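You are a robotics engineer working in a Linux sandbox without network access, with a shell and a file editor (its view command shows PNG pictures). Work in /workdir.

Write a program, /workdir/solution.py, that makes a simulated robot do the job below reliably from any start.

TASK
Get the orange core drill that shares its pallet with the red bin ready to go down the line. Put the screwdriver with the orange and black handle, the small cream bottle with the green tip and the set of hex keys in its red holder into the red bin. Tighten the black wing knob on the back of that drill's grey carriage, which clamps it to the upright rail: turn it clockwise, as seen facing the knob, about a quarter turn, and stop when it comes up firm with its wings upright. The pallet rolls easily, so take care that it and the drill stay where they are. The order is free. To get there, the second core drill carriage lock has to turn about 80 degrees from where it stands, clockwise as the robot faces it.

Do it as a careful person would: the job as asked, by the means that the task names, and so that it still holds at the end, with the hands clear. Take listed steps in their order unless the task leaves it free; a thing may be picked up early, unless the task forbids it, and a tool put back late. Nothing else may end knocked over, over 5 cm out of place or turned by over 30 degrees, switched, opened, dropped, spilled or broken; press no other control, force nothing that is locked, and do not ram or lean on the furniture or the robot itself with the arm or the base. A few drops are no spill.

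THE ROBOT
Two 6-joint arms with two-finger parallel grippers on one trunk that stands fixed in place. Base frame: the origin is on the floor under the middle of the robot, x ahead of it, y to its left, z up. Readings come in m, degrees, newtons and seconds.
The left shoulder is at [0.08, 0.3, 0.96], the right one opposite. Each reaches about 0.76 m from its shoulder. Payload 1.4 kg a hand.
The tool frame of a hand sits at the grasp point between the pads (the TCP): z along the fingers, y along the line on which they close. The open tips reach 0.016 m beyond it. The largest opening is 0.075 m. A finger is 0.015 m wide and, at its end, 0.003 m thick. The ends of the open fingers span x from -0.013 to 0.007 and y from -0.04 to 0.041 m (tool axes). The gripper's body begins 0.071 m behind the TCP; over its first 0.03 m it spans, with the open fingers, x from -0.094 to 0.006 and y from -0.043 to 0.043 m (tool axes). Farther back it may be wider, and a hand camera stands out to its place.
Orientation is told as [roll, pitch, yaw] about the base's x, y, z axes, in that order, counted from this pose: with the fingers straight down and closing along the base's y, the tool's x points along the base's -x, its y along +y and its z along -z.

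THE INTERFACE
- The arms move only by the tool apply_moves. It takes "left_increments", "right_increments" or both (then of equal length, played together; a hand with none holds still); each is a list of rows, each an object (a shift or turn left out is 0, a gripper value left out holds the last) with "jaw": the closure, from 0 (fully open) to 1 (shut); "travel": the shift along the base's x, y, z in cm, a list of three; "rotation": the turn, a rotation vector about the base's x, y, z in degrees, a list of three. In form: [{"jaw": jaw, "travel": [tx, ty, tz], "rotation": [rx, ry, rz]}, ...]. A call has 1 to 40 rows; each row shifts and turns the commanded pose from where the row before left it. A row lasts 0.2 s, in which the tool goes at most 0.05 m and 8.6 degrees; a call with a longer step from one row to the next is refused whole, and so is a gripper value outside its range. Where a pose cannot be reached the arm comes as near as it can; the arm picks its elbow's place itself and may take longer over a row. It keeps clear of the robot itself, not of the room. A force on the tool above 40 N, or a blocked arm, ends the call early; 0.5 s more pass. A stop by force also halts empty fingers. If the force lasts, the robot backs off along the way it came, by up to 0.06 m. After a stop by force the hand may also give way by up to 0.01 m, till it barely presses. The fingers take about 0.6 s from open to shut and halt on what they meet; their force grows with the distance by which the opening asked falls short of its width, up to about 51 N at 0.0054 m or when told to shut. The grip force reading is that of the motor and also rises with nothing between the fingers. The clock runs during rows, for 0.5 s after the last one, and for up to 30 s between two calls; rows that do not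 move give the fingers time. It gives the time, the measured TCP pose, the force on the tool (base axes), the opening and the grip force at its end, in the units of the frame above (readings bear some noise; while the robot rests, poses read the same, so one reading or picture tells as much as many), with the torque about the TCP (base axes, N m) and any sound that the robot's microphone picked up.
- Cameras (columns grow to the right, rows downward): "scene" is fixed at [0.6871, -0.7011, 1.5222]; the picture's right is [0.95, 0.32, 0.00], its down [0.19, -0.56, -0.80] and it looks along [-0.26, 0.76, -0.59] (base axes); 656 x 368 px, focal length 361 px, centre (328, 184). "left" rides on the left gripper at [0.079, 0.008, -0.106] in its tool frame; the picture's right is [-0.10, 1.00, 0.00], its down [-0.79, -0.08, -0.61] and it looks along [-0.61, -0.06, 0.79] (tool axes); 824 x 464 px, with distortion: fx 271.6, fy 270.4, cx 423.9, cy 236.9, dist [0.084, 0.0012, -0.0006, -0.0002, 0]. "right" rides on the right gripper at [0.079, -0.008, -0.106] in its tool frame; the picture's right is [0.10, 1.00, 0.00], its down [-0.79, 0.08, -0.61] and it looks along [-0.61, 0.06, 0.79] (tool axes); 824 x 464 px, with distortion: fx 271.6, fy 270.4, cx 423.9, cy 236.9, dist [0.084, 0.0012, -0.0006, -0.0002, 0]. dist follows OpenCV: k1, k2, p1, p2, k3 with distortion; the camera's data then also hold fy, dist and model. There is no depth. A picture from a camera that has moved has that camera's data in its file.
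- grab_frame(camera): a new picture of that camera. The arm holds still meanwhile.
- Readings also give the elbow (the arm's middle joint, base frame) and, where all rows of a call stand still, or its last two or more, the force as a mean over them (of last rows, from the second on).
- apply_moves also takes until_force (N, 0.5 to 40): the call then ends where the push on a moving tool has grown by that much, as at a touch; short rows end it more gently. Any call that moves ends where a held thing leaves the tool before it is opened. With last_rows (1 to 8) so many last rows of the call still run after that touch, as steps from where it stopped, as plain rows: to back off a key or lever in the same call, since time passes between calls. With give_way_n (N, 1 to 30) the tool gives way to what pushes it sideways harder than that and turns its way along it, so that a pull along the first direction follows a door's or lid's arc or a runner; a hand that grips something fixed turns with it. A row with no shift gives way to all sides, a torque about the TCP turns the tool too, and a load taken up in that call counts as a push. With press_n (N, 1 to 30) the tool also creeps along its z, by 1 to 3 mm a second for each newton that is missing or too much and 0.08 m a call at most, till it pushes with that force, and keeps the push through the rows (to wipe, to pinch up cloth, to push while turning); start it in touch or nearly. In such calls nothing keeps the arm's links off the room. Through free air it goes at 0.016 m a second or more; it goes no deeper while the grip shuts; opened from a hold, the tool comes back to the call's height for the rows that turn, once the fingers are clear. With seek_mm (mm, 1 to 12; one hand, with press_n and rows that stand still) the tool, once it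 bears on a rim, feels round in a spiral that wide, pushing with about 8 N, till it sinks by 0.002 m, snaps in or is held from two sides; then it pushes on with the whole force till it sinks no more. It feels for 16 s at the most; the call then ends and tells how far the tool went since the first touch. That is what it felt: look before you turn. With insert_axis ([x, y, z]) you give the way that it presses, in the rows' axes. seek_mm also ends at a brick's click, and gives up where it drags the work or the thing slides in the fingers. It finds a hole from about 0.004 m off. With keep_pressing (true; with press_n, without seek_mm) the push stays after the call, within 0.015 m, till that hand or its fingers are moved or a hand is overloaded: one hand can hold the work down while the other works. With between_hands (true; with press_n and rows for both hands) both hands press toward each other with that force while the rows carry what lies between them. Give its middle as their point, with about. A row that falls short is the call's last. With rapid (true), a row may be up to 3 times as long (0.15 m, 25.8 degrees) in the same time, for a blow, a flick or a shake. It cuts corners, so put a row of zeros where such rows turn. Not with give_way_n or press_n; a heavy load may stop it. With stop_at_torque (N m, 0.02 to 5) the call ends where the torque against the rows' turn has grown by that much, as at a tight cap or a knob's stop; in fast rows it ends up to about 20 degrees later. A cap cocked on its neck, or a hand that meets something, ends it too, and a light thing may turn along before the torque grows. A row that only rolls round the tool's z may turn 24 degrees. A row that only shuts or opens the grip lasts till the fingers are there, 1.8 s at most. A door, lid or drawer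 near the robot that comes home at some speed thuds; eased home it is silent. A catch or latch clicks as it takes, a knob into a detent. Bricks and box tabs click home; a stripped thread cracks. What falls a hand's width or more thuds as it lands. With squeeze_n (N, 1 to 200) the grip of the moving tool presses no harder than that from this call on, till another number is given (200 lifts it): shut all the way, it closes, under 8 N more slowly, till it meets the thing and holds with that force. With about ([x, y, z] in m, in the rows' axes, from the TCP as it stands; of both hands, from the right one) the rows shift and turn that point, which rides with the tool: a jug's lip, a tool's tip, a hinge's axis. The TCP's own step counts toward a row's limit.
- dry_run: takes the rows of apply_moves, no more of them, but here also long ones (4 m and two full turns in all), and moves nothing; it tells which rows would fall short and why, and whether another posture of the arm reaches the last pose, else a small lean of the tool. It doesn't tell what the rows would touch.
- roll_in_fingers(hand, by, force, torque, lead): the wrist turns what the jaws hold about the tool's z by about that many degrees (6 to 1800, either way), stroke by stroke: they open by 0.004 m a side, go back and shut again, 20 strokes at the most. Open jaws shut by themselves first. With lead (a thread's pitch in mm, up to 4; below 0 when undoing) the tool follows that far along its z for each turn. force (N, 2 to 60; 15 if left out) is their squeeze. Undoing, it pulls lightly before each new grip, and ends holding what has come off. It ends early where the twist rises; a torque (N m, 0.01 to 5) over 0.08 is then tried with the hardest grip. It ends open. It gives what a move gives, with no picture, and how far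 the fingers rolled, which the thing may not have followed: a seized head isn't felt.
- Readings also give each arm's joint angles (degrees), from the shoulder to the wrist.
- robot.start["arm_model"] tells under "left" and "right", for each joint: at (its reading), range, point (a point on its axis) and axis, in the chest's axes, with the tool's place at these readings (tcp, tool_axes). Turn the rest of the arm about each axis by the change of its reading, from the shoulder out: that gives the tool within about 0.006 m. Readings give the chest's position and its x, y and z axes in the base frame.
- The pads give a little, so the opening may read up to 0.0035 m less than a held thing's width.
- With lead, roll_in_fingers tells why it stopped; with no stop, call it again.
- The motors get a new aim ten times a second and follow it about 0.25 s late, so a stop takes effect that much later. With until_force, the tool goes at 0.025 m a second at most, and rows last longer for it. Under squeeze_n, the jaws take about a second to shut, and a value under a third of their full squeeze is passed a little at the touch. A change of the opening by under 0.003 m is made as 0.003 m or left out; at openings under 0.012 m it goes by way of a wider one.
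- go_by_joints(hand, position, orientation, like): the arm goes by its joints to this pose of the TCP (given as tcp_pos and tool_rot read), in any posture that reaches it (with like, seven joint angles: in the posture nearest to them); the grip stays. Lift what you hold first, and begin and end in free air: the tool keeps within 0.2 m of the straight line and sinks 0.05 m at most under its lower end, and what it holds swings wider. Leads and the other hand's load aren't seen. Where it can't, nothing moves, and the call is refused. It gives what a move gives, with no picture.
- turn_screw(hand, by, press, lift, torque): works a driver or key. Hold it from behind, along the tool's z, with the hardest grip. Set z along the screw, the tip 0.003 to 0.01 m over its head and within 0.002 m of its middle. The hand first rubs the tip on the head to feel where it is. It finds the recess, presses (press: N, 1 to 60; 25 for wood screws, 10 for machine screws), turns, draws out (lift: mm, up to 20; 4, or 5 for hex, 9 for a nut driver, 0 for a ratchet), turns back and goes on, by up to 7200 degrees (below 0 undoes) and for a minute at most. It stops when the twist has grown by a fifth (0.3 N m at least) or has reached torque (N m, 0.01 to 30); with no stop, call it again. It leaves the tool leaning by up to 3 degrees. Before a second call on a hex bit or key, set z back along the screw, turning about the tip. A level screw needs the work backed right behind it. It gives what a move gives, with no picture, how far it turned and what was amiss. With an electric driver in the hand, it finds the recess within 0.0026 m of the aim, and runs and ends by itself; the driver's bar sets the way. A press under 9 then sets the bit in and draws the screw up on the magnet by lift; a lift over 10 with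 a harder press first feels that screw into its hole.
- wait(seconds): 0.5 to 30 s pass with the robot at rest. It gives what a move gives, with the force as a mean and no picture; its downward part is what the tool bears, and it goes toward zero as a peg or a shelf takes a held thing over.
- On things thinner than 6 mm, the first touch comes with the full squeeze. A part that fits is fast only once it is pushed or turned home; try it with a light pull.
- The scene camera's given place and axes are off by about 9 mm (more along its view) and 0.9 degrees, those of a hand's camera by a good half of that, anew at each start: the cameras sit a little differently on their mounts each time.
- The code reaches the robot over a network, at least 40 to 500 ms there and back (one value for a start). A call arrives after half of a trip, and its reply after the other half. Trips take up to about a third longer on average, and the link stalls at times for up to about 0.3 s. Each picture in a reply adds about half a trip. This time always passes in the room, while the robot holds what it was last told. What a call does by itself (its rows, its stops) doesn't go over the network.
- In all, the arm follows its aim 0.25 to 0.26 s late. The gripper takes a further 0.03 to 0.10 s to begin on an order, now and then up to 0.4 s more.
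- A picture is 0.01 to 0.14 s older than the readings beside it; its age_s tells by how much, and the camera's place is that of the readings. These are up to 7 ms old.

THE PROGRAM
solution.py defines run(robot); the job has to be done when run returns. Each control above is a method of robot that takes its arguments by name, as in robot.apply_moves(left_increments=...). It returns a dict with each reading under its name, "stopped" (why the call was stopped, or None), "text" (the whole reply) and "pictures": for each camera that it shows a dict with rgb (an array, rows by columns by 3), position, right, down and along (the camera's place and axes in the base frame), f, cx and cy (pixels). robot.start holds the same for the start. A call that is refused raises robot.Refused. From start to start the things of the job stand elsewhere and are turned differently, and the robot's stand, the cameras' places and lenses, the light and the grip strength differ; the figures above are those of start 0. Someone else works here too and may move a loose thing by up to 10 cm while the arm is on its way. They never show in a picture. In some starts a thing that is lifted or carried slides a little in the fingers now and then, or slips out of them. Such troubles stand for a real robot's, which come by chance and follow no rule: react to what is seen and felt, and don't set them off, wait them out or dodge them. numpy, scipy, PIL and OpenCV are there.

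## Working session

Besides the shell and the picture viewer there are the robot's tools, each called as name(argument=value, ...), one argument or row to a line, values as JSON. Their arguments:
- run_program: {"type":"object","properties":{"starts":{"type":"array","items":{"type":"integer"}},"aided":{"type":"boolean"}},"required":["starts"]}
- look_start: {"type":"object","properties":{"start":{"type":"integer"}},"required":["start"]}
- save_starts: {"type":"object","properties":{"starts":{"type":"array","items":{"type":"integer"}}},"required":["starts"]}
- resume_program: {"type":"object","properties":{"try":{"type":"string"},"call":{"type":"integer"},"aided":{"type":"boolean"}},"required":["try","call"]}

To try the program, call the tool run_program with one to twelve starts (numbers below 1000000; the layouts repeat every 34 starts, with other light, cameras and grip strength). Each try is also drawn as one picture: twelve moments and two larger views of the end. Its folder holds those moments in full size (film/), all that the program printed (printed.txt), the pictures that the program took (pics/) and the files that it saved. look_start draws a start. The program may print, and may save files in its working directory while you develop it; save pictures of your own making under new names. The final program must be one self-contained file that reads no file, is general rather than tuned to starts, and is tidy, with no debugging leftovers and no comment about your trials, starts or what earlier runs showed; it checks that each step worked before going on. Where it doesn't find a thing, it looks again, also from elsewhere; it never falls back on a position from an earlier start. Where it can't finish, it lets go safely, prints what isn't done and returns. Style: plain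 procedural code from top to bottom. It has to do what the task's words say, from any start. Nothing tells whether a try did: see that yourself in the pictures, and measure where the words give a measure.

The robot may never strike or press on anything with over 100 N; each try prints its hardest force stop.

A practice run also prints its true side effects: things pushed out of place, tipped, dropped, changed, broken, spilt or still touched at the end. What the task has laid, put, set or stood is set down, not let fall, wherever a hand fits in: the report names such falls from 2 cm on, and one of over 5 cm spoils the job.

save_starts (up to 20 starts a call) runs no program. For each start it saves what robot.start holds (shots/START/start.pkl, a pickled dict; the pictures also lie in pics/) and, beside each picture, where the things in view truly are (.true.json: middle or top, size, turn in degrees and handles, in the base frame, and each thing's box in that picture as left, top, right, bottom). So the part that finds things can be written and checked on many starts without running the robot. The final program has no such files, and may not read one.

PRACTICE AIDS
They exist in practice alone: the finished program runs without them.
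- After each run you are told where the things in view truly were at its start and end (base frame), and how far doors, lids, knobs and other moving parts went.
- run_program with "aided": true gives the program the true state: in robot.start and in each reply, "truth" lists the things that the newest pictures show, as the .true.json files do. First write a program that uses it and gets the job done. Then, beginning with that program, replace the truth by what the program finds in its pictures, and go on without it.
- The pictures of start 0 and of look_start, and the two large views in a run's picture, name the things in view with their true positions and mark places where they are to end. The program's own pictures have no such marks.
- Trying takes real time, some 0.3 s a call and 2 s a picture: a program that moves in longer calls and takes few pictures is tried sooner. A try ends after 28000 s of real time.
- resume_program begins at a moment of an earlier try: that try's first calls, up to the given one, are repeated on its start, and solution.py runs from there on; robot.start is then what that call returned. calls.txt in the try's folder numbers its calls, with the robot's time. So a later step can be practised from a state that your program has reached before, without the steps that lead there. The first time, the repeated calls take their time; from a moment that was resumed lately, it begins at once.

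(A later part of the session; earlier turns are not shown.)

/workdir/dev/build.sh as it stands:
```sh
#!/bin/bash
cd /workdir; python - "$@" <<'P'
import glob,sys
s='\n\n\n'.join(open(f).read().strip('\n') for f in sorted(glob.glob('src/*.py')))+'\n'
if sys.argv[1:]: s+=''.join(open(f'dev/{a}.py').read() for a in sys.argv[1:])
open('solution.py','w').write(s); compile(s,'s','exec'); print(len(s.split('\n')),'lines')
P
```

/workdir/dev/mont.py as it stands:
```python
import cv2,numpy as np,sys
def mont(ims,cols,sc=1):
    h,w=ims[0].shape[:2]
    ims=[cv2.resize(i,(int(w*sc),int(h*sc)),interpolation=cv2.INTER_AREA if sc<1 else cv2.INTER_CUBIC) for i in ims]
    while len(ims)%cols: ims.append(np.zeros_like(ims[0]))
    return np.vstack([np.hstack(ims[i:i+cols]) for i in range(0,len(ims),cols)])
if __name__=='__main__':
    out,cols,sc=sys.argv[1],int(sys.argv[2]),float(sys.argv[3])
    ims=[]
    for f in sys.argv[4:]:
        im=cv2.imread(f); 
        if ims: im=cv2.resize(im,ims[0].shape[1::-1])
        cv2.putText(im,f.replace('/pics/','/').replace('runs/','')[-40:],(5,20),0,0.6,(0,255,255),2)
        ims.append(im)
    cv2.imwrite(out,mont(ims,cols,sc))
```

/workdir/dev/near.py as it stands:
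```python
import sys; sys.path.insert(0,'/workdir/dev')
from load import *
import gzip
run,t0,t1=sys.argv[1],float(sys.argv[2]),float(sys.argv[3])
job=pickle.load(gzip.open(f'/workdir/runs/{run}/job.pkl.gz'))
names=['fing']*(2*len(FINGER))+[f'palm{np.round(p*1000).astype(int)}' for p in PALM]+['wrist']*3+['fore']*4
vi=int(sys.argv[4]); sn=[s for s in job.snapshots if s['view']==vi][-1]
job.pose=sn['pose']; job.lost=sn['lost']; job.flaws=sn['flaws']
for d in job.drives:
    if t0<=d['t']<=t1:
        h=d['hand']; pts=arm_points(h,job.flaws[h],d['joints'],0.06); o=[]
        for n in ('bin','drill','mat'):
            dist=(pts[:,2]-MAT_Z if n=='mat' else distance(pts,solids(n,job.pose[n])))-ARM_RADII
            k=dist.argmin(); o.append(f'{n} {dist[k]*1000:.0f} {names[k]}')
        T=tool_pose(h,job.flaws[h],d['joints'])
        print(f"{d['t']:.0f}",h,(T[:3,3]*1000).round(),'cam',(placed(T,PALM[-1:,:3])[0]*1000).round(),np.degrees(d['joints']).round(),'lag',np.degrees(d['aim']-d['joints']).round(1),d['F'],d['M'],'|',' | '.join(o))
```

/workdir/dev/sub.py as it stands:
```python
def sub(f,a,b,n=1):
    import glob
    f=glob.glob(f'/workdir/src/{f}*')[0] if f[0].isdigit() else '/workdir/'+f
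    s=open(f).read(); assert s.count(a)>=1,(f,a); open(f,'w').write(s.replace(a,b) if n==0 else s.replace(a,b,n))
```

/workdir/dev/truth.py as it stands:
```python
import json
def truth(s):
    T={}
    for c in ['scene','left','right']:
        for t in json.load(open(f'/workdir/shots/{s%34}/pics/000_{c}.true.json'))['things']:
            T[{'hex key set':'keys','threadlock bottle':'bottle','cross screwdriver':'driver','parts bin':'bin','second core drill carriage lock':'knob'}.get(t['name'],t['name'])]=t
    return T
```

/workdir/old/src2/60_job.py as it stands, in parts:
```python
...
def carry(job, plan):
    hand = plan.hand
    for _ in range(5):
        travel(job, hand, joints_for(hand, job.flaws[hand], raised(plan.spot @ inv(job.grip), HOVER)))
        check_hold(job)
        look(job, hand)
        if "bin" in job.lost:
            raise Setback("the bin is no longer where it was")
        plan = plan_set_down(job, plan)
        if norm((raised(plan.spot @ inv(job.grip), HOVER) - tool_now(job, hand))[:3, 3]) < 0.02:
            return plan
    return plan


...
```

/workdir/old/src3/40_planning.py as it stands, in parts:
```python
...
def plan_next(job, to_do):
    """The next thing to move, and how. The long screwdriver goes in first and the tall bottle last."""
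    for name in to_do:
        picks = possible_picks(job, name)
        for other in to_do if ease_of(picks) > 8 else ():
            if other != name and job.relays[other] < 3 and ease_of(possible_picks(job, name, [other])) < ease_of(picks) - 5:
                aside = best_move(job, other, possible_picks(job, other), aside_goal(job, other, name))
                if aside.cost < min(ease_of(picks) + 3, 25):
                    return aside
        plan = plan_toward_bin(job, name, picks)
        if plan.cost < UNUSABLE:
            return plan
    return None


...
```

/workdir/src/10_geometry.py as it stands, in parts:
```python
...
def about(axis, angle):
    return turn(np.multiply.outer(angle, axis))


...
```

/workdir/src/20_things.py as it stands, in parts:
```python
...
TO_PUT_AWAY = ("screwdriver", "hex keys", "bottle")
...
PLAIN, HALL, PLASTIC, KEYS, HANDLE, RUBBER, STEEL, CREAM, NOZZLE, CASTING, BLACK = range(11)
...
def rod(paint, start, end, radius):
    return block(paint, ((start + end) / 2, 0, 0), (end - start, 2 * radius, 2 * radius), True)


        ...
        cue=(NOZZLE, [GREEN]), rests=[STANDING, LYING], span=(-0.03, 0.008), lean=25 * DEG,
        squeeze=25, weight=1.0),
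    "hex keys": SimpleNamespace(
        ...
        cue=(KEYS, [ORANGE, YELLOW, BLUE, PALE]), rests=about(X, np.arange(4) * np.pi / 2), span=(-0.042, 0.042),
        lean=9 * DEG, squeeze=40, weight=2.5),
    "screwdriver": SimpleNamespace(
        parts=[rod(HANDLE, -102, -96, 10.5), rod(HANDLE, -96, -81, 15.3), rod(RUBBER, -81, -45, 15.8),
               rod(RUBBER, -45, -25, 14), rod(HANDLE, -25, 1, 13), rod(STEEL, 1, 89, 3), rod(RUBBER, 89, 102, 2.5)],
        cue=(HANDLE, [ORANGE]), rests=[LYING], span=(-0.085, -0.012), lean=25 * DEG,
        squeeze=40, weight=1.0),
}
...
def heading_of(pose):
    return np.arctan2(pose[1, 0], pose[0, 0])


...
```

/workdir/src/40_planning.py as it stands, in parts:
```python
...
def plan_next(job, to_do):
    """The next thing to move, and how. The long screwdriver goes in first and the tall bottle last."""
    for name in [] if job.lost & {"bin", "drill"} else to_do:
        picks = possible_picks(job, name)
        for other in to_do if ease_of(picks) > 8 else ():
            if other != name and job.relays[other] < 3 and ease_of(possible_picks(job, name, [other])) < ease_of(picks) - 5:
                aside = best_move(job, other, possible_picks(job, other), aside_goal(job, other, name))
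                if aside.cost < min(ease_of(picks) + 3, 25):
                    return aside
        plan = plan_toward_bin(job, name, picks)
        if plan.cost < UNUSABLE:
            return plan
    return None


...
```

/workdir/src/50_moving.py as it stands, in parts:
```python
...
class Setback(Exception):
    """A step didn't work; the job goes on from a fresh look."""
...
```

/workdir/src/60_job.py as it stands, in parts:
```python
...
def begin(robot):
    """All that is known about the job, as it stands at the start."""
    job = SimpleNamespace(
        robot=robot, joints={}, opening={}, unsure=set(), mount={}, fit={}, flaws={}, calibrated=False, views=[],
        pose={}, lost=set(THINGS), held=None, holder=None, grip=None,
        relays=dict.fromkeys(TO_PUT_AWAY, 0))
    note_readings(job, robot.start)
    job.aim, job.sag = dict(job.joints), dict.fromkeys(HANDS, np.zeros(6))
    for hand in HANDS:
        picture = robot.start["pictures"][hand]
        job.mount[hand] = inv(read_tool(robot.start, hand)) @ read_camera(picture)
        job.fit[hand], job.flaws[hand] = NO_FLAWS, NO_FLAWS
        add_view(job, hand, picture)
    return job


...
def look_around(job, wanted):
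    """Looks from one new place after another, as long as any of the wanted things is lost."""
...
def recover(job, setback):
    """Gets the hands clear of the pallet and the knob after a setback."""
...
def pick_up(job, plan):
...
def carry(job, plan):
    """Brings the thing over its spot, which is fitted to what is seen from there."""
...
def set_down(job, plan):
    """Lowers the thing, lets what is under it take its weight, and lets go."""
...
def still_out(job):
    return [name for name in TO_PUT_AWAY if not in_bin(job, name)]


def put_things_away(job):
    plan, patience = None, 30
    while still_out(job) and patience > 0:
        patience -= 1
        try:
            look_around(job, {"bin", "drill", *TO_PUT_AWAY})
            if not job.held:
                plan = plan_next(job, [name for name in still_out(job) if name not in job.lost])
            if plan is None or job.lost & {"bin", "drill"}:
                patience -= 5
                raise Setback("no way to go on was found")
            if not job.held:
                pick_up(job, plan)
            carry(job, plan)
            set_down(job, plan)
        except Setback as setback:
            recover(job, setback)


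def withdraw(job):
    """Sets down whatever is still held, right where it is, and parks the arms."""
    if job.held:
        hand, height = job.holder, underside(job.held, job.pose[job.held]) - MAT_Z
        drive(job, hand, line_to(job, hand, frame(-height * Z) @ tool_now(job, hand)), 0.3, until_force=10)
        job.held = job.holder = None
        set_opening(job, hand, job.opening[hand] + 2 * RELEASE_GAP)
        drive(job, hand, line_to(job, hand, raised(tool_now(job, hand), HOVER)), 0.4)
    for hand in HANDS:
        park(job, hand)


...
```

```bash
cd /workdir; python dev/mont.py out/a.png 2 1.0 runs/013_start3/look022.jpg runs/013_start3/look023.jpg runs/013_start3/look024.jpg runs/013_start3/look027.jpg; OMP_NUM_THREADS=1 python dev/near.py 013_start3 178 193 23 | cut -c1-330
```

```text
181 right [567.  76. 819.] cam [480. -41. 841.] [ 33.  65.  48.  23. -15. -11.] lag [-0.   0.5 -0.4 -0.6  0.2 -0.6] [1.0, -0.6, 0.6] [0.0, 0.12, 0.0] | bin 38 fing | drill 120 wrist | mat 82 fing
182 right [568.  75. 819.] cam [482. -41. 841.] [ 33.  66.  47.  24. -15. -12.] lag [-0.  -0.   0.  -1.  -0.  -0.3] [-7.4, -4.5, -0.6] [0.03, 0.01, 0.02] | bin 37 fing | drill 119 wrist | mat 82 fing
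184 right [568.  76. 818.] cam [481. -40. 839.] [ 33.  66.  48.  23. -15. -11.] lag [-0.  -1.2 -0.5 -0.4 -0.6  0.1] [2.8, 1.4, -2.1] [-0.03, -0.06, 0.01] | bin 37 fing | drill 120 wrist | mat 81 fing
187 right [570.  83. 758.] cam [485. -35. 774.] [ 33.  72.  52.  11. -16. -11.] lag [-0.2  1.4 -0.2  0.3  0.2 -0.1] [-6.9, -5.4, 4.5] [0.0, 0.03, 0.1] | bin 3 fing | drill 124 fing | mat 21 fing
189 right [572.  81. 758.] cam [487. -37. 774.] [ 33.  72.  51.  12. -16. -11.] lag [-0.2  1.8 -0.3  0.5  0.9 -0.4] [-7.3, -4.6, 4.3] [-0.06, 0.04, -0.01] | bin 5 fing | drill 122 fing | mat 21 fing
190 right [572.  81. 757.] cam [487. -37. 774.] [ 33.  72.  51.  12. -16. -11.] lag [-0.2  2.   0.4  0.7  1.  -0.3] [-11.3, -7.4, 5.2] [0.07, -0.02, -0.04] | bin 5 fing | drill 121 fing | mat 20 fing
191 right [570.  78. 752.] cam [484. -39. 770.] [ 33.  72.  51.  12. -16. -11.] lag [-0.2  2.  -0.5  1.1  0.5 -0.4] [-2.2, -2.2, 3.0] [0.08, 0.04, -0.01] | bin 3 fing | drill 121 fing | mat 15 fing
```

View /workdir/out/a.png

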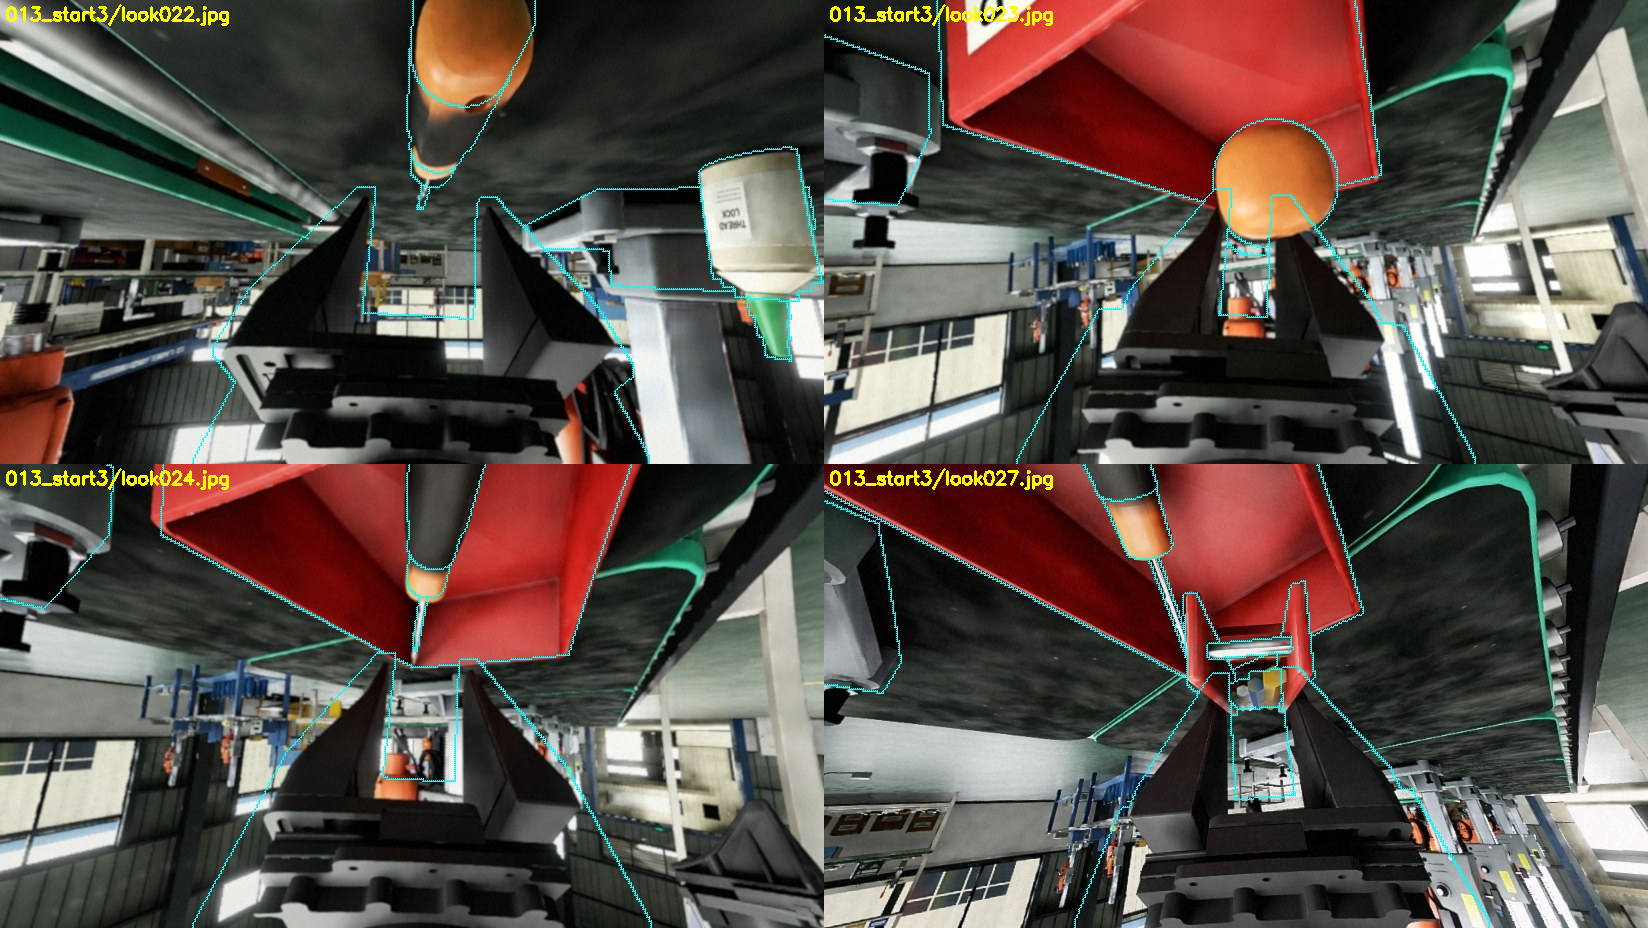

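```bash
cd /workdir; cat > dev/bias.py <<'E'
import sys; sys.path.insert(0,'/workdir/dev')
from load import *
import gzip
R={n:[] for n in TO_PUT_AWAY}
for run in sys.argv[1:]:
    job=pickle.load(gzip.open(f'/workdir/runs/{run}/job.pkl.gz'))
    for n in TO_PUT_AWAY:
        S=[s for s in job.snapshots if s['name']==n]
        k=[i for i,s in enumerate(S) if s['held']==n]
        if not k: continue
        row=[]
        for s,key in ((S[0],'pose'),(S[k[0]-1],'after')):
            p=s['pose'][n] if key=='pose' else s['after']
            e=p[:3,3]-s['truth'][n]['centre']-(s['pose']['bin'][:3,3]-s['truth']['bin']['centre'])
            h=about(Z,heading_of(p)) if n!='bottle' else np.eye(3)
            row+=list((h.T@e)[:2]*1000)
        R[n].append(row)
for n,r in R.items():
    r=np.array(r); print(n,'mean',r.mean(0).round(1),'sd',r.std(0).round(1)); 
print(np.array(R['screwdriver']).T.round())
E
python dev/bias.py $(ls runs | grep -E '^01[13]_')
```

```text
screwdriver mean [ 4.4 -0.6 -2.4  0.1] sd [25.   4.7  4.   2.1]
hex keys mean [ 1.4 -1.  -0.9 -1.7] sd [3.1 1.4 2.2 2.3]
bottle mean [-1.  -0.7 -1.3 -1.3] sd [3.1 1.3 2.3 1.7]
[[ -1.   1.  -2.  -2.  -4.  -2.  93.   2. -15.  -1.  -3.  -3.  -0.  -1.]
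 [ -2.   2.   1.   2.   1.  -3. -15.  -2.   4.  -3.   6.   2.   0.  -1.]
 [  5.   1.  -2.  -1.  -2.  -1. -12.   3.  -7.  -1.  -5.  -3.  -4.  -2.]
 [  2.  -2.   1.   0.  -1.   1.  -3.  -2.   1.  -3.   5.   1.   1.  -1.]]
```

```bash
cd /workdir; export OMP_NUM_THREADS=1; python - <<'E'
import sys; sys.path.insert(0,'/workdir/dev')
from sub import sub
sub('20','''rod(STEEL, 1, 89, 3), rod(RUBBER, 89, 102, 2.5)],''','''rod(STEEL, 1, 89, 3), rod(RUBBER, 89, 102, 2.5),
               rod(PLAIN, 102, 109, 2.5)],  # Spare room for the tip, which would stay on a rim that it met.''')
sub('20','squeeze=25, weight=1.0','squeeze=25, weight=0.5')
sub('20','weight=2.5','weight=2.0')
sub('20','squeeze=40, weight=1.0','squeeze=40, weight=0.8')
s=open('/workdir/src/60_job.py').read()
a=s.index('def put_things_away'); b=s.index('def withdraw')
sub('60',s[a:b],'''def move_one_thing(job):
    look_around(job, {"bin", "drill", *TO_PUT_AWAY})
    if job.lost & {"bin", "drill"}:
        raise Setback("the bin or the drill wasn't found")
    if not job.held:
        job.plan = plan_next(job, [name for name in still_out(job) if name not in job.lost])
        pick_up(job, job.plan)
    carry(job, job.plan)
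    set_down(job, job.plan)


def put_things_away(job):
    for _ in range(25):
        if not still_out(job):
            return
        try:
            move_one_thing(job)
        except Setback as setback:
            recover(job, setback)


''')
sub('60','held=None, holder=None, grip=None,\n        relays','held=None, holder=None, grip=None, plan=None,\n        relays')
sub('40','for name in [] if job.lost & {"bin", "drill"} else to_do:','for name in to_do:')
sub('40','''            return plan
    return None
''','''            return plan
    raise Setback("no way to move the next thing was found")
''')
E
cat dev/plantest.py; dev/build.sh hook
```

```text
exec(open('/workdir/dev/load.py').read())
def describe(job,p):
    tool=job.pose[p.name]@inv(p.grip); t2=p.spot@inv(seated(p.name,p.grip)); tilt=np.degrees(np.arctan2(-tool[2,0],-tool[2,2]))
    drop=p.spot[2,3]+extent(p.name,p.goal.rest)[0][2]-MAT_Z-.003*p.goal.into_bin
    return f"{p.name[:3]}{p.hand[0].upper()}>{'BIN' if p.goal.into_bin else 'mat'} c{p.cost:.0f} t{tilt:.0f}"+(f' drop{drop*1000:.0f}' if drop>0.007 else '')
def settle(p):
    a=p.spot[:3,0]; R=p.spot[:3,:3] if a[2]>.7 else about(Z,np.arctan2(a[1],a[0]))@p.goal.rest
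    return frame([*p.spot[:2,3],MAT_Z+.003*p.goal.into_bin-extent(p.name,R)[0][2]],R)
def make(s): return SimpleNamespace(pose=true_poses(s),lost=set(),held=None,flaws={h:NO_FLAWS for h in HANDS},joints={h:mirrored(h,PARKED) for h in HANDS},relays={n:0 for n in TO_PUT_AWAY})
if __name__=='__main__':
  for s in eval(sys.argv[1]):
    job=make(s); o=[]; t=time.time()
    for k in range(10):
        todo=[n for n in TO_PUT_AWAY if not in_bin(job,n)]
        if not todo: break
        p=plan_next(job,todo)
        if p is None: o.append('STUCK'); break
        o.append(describe(job,p)); job.pose[p.name]=settle(p); job.relays[p.name]+=not p.goal.into_bin
    print(s,f'{time.time()-t:.0f}s',' | '.join(o),flush=True)
1578 lines
```

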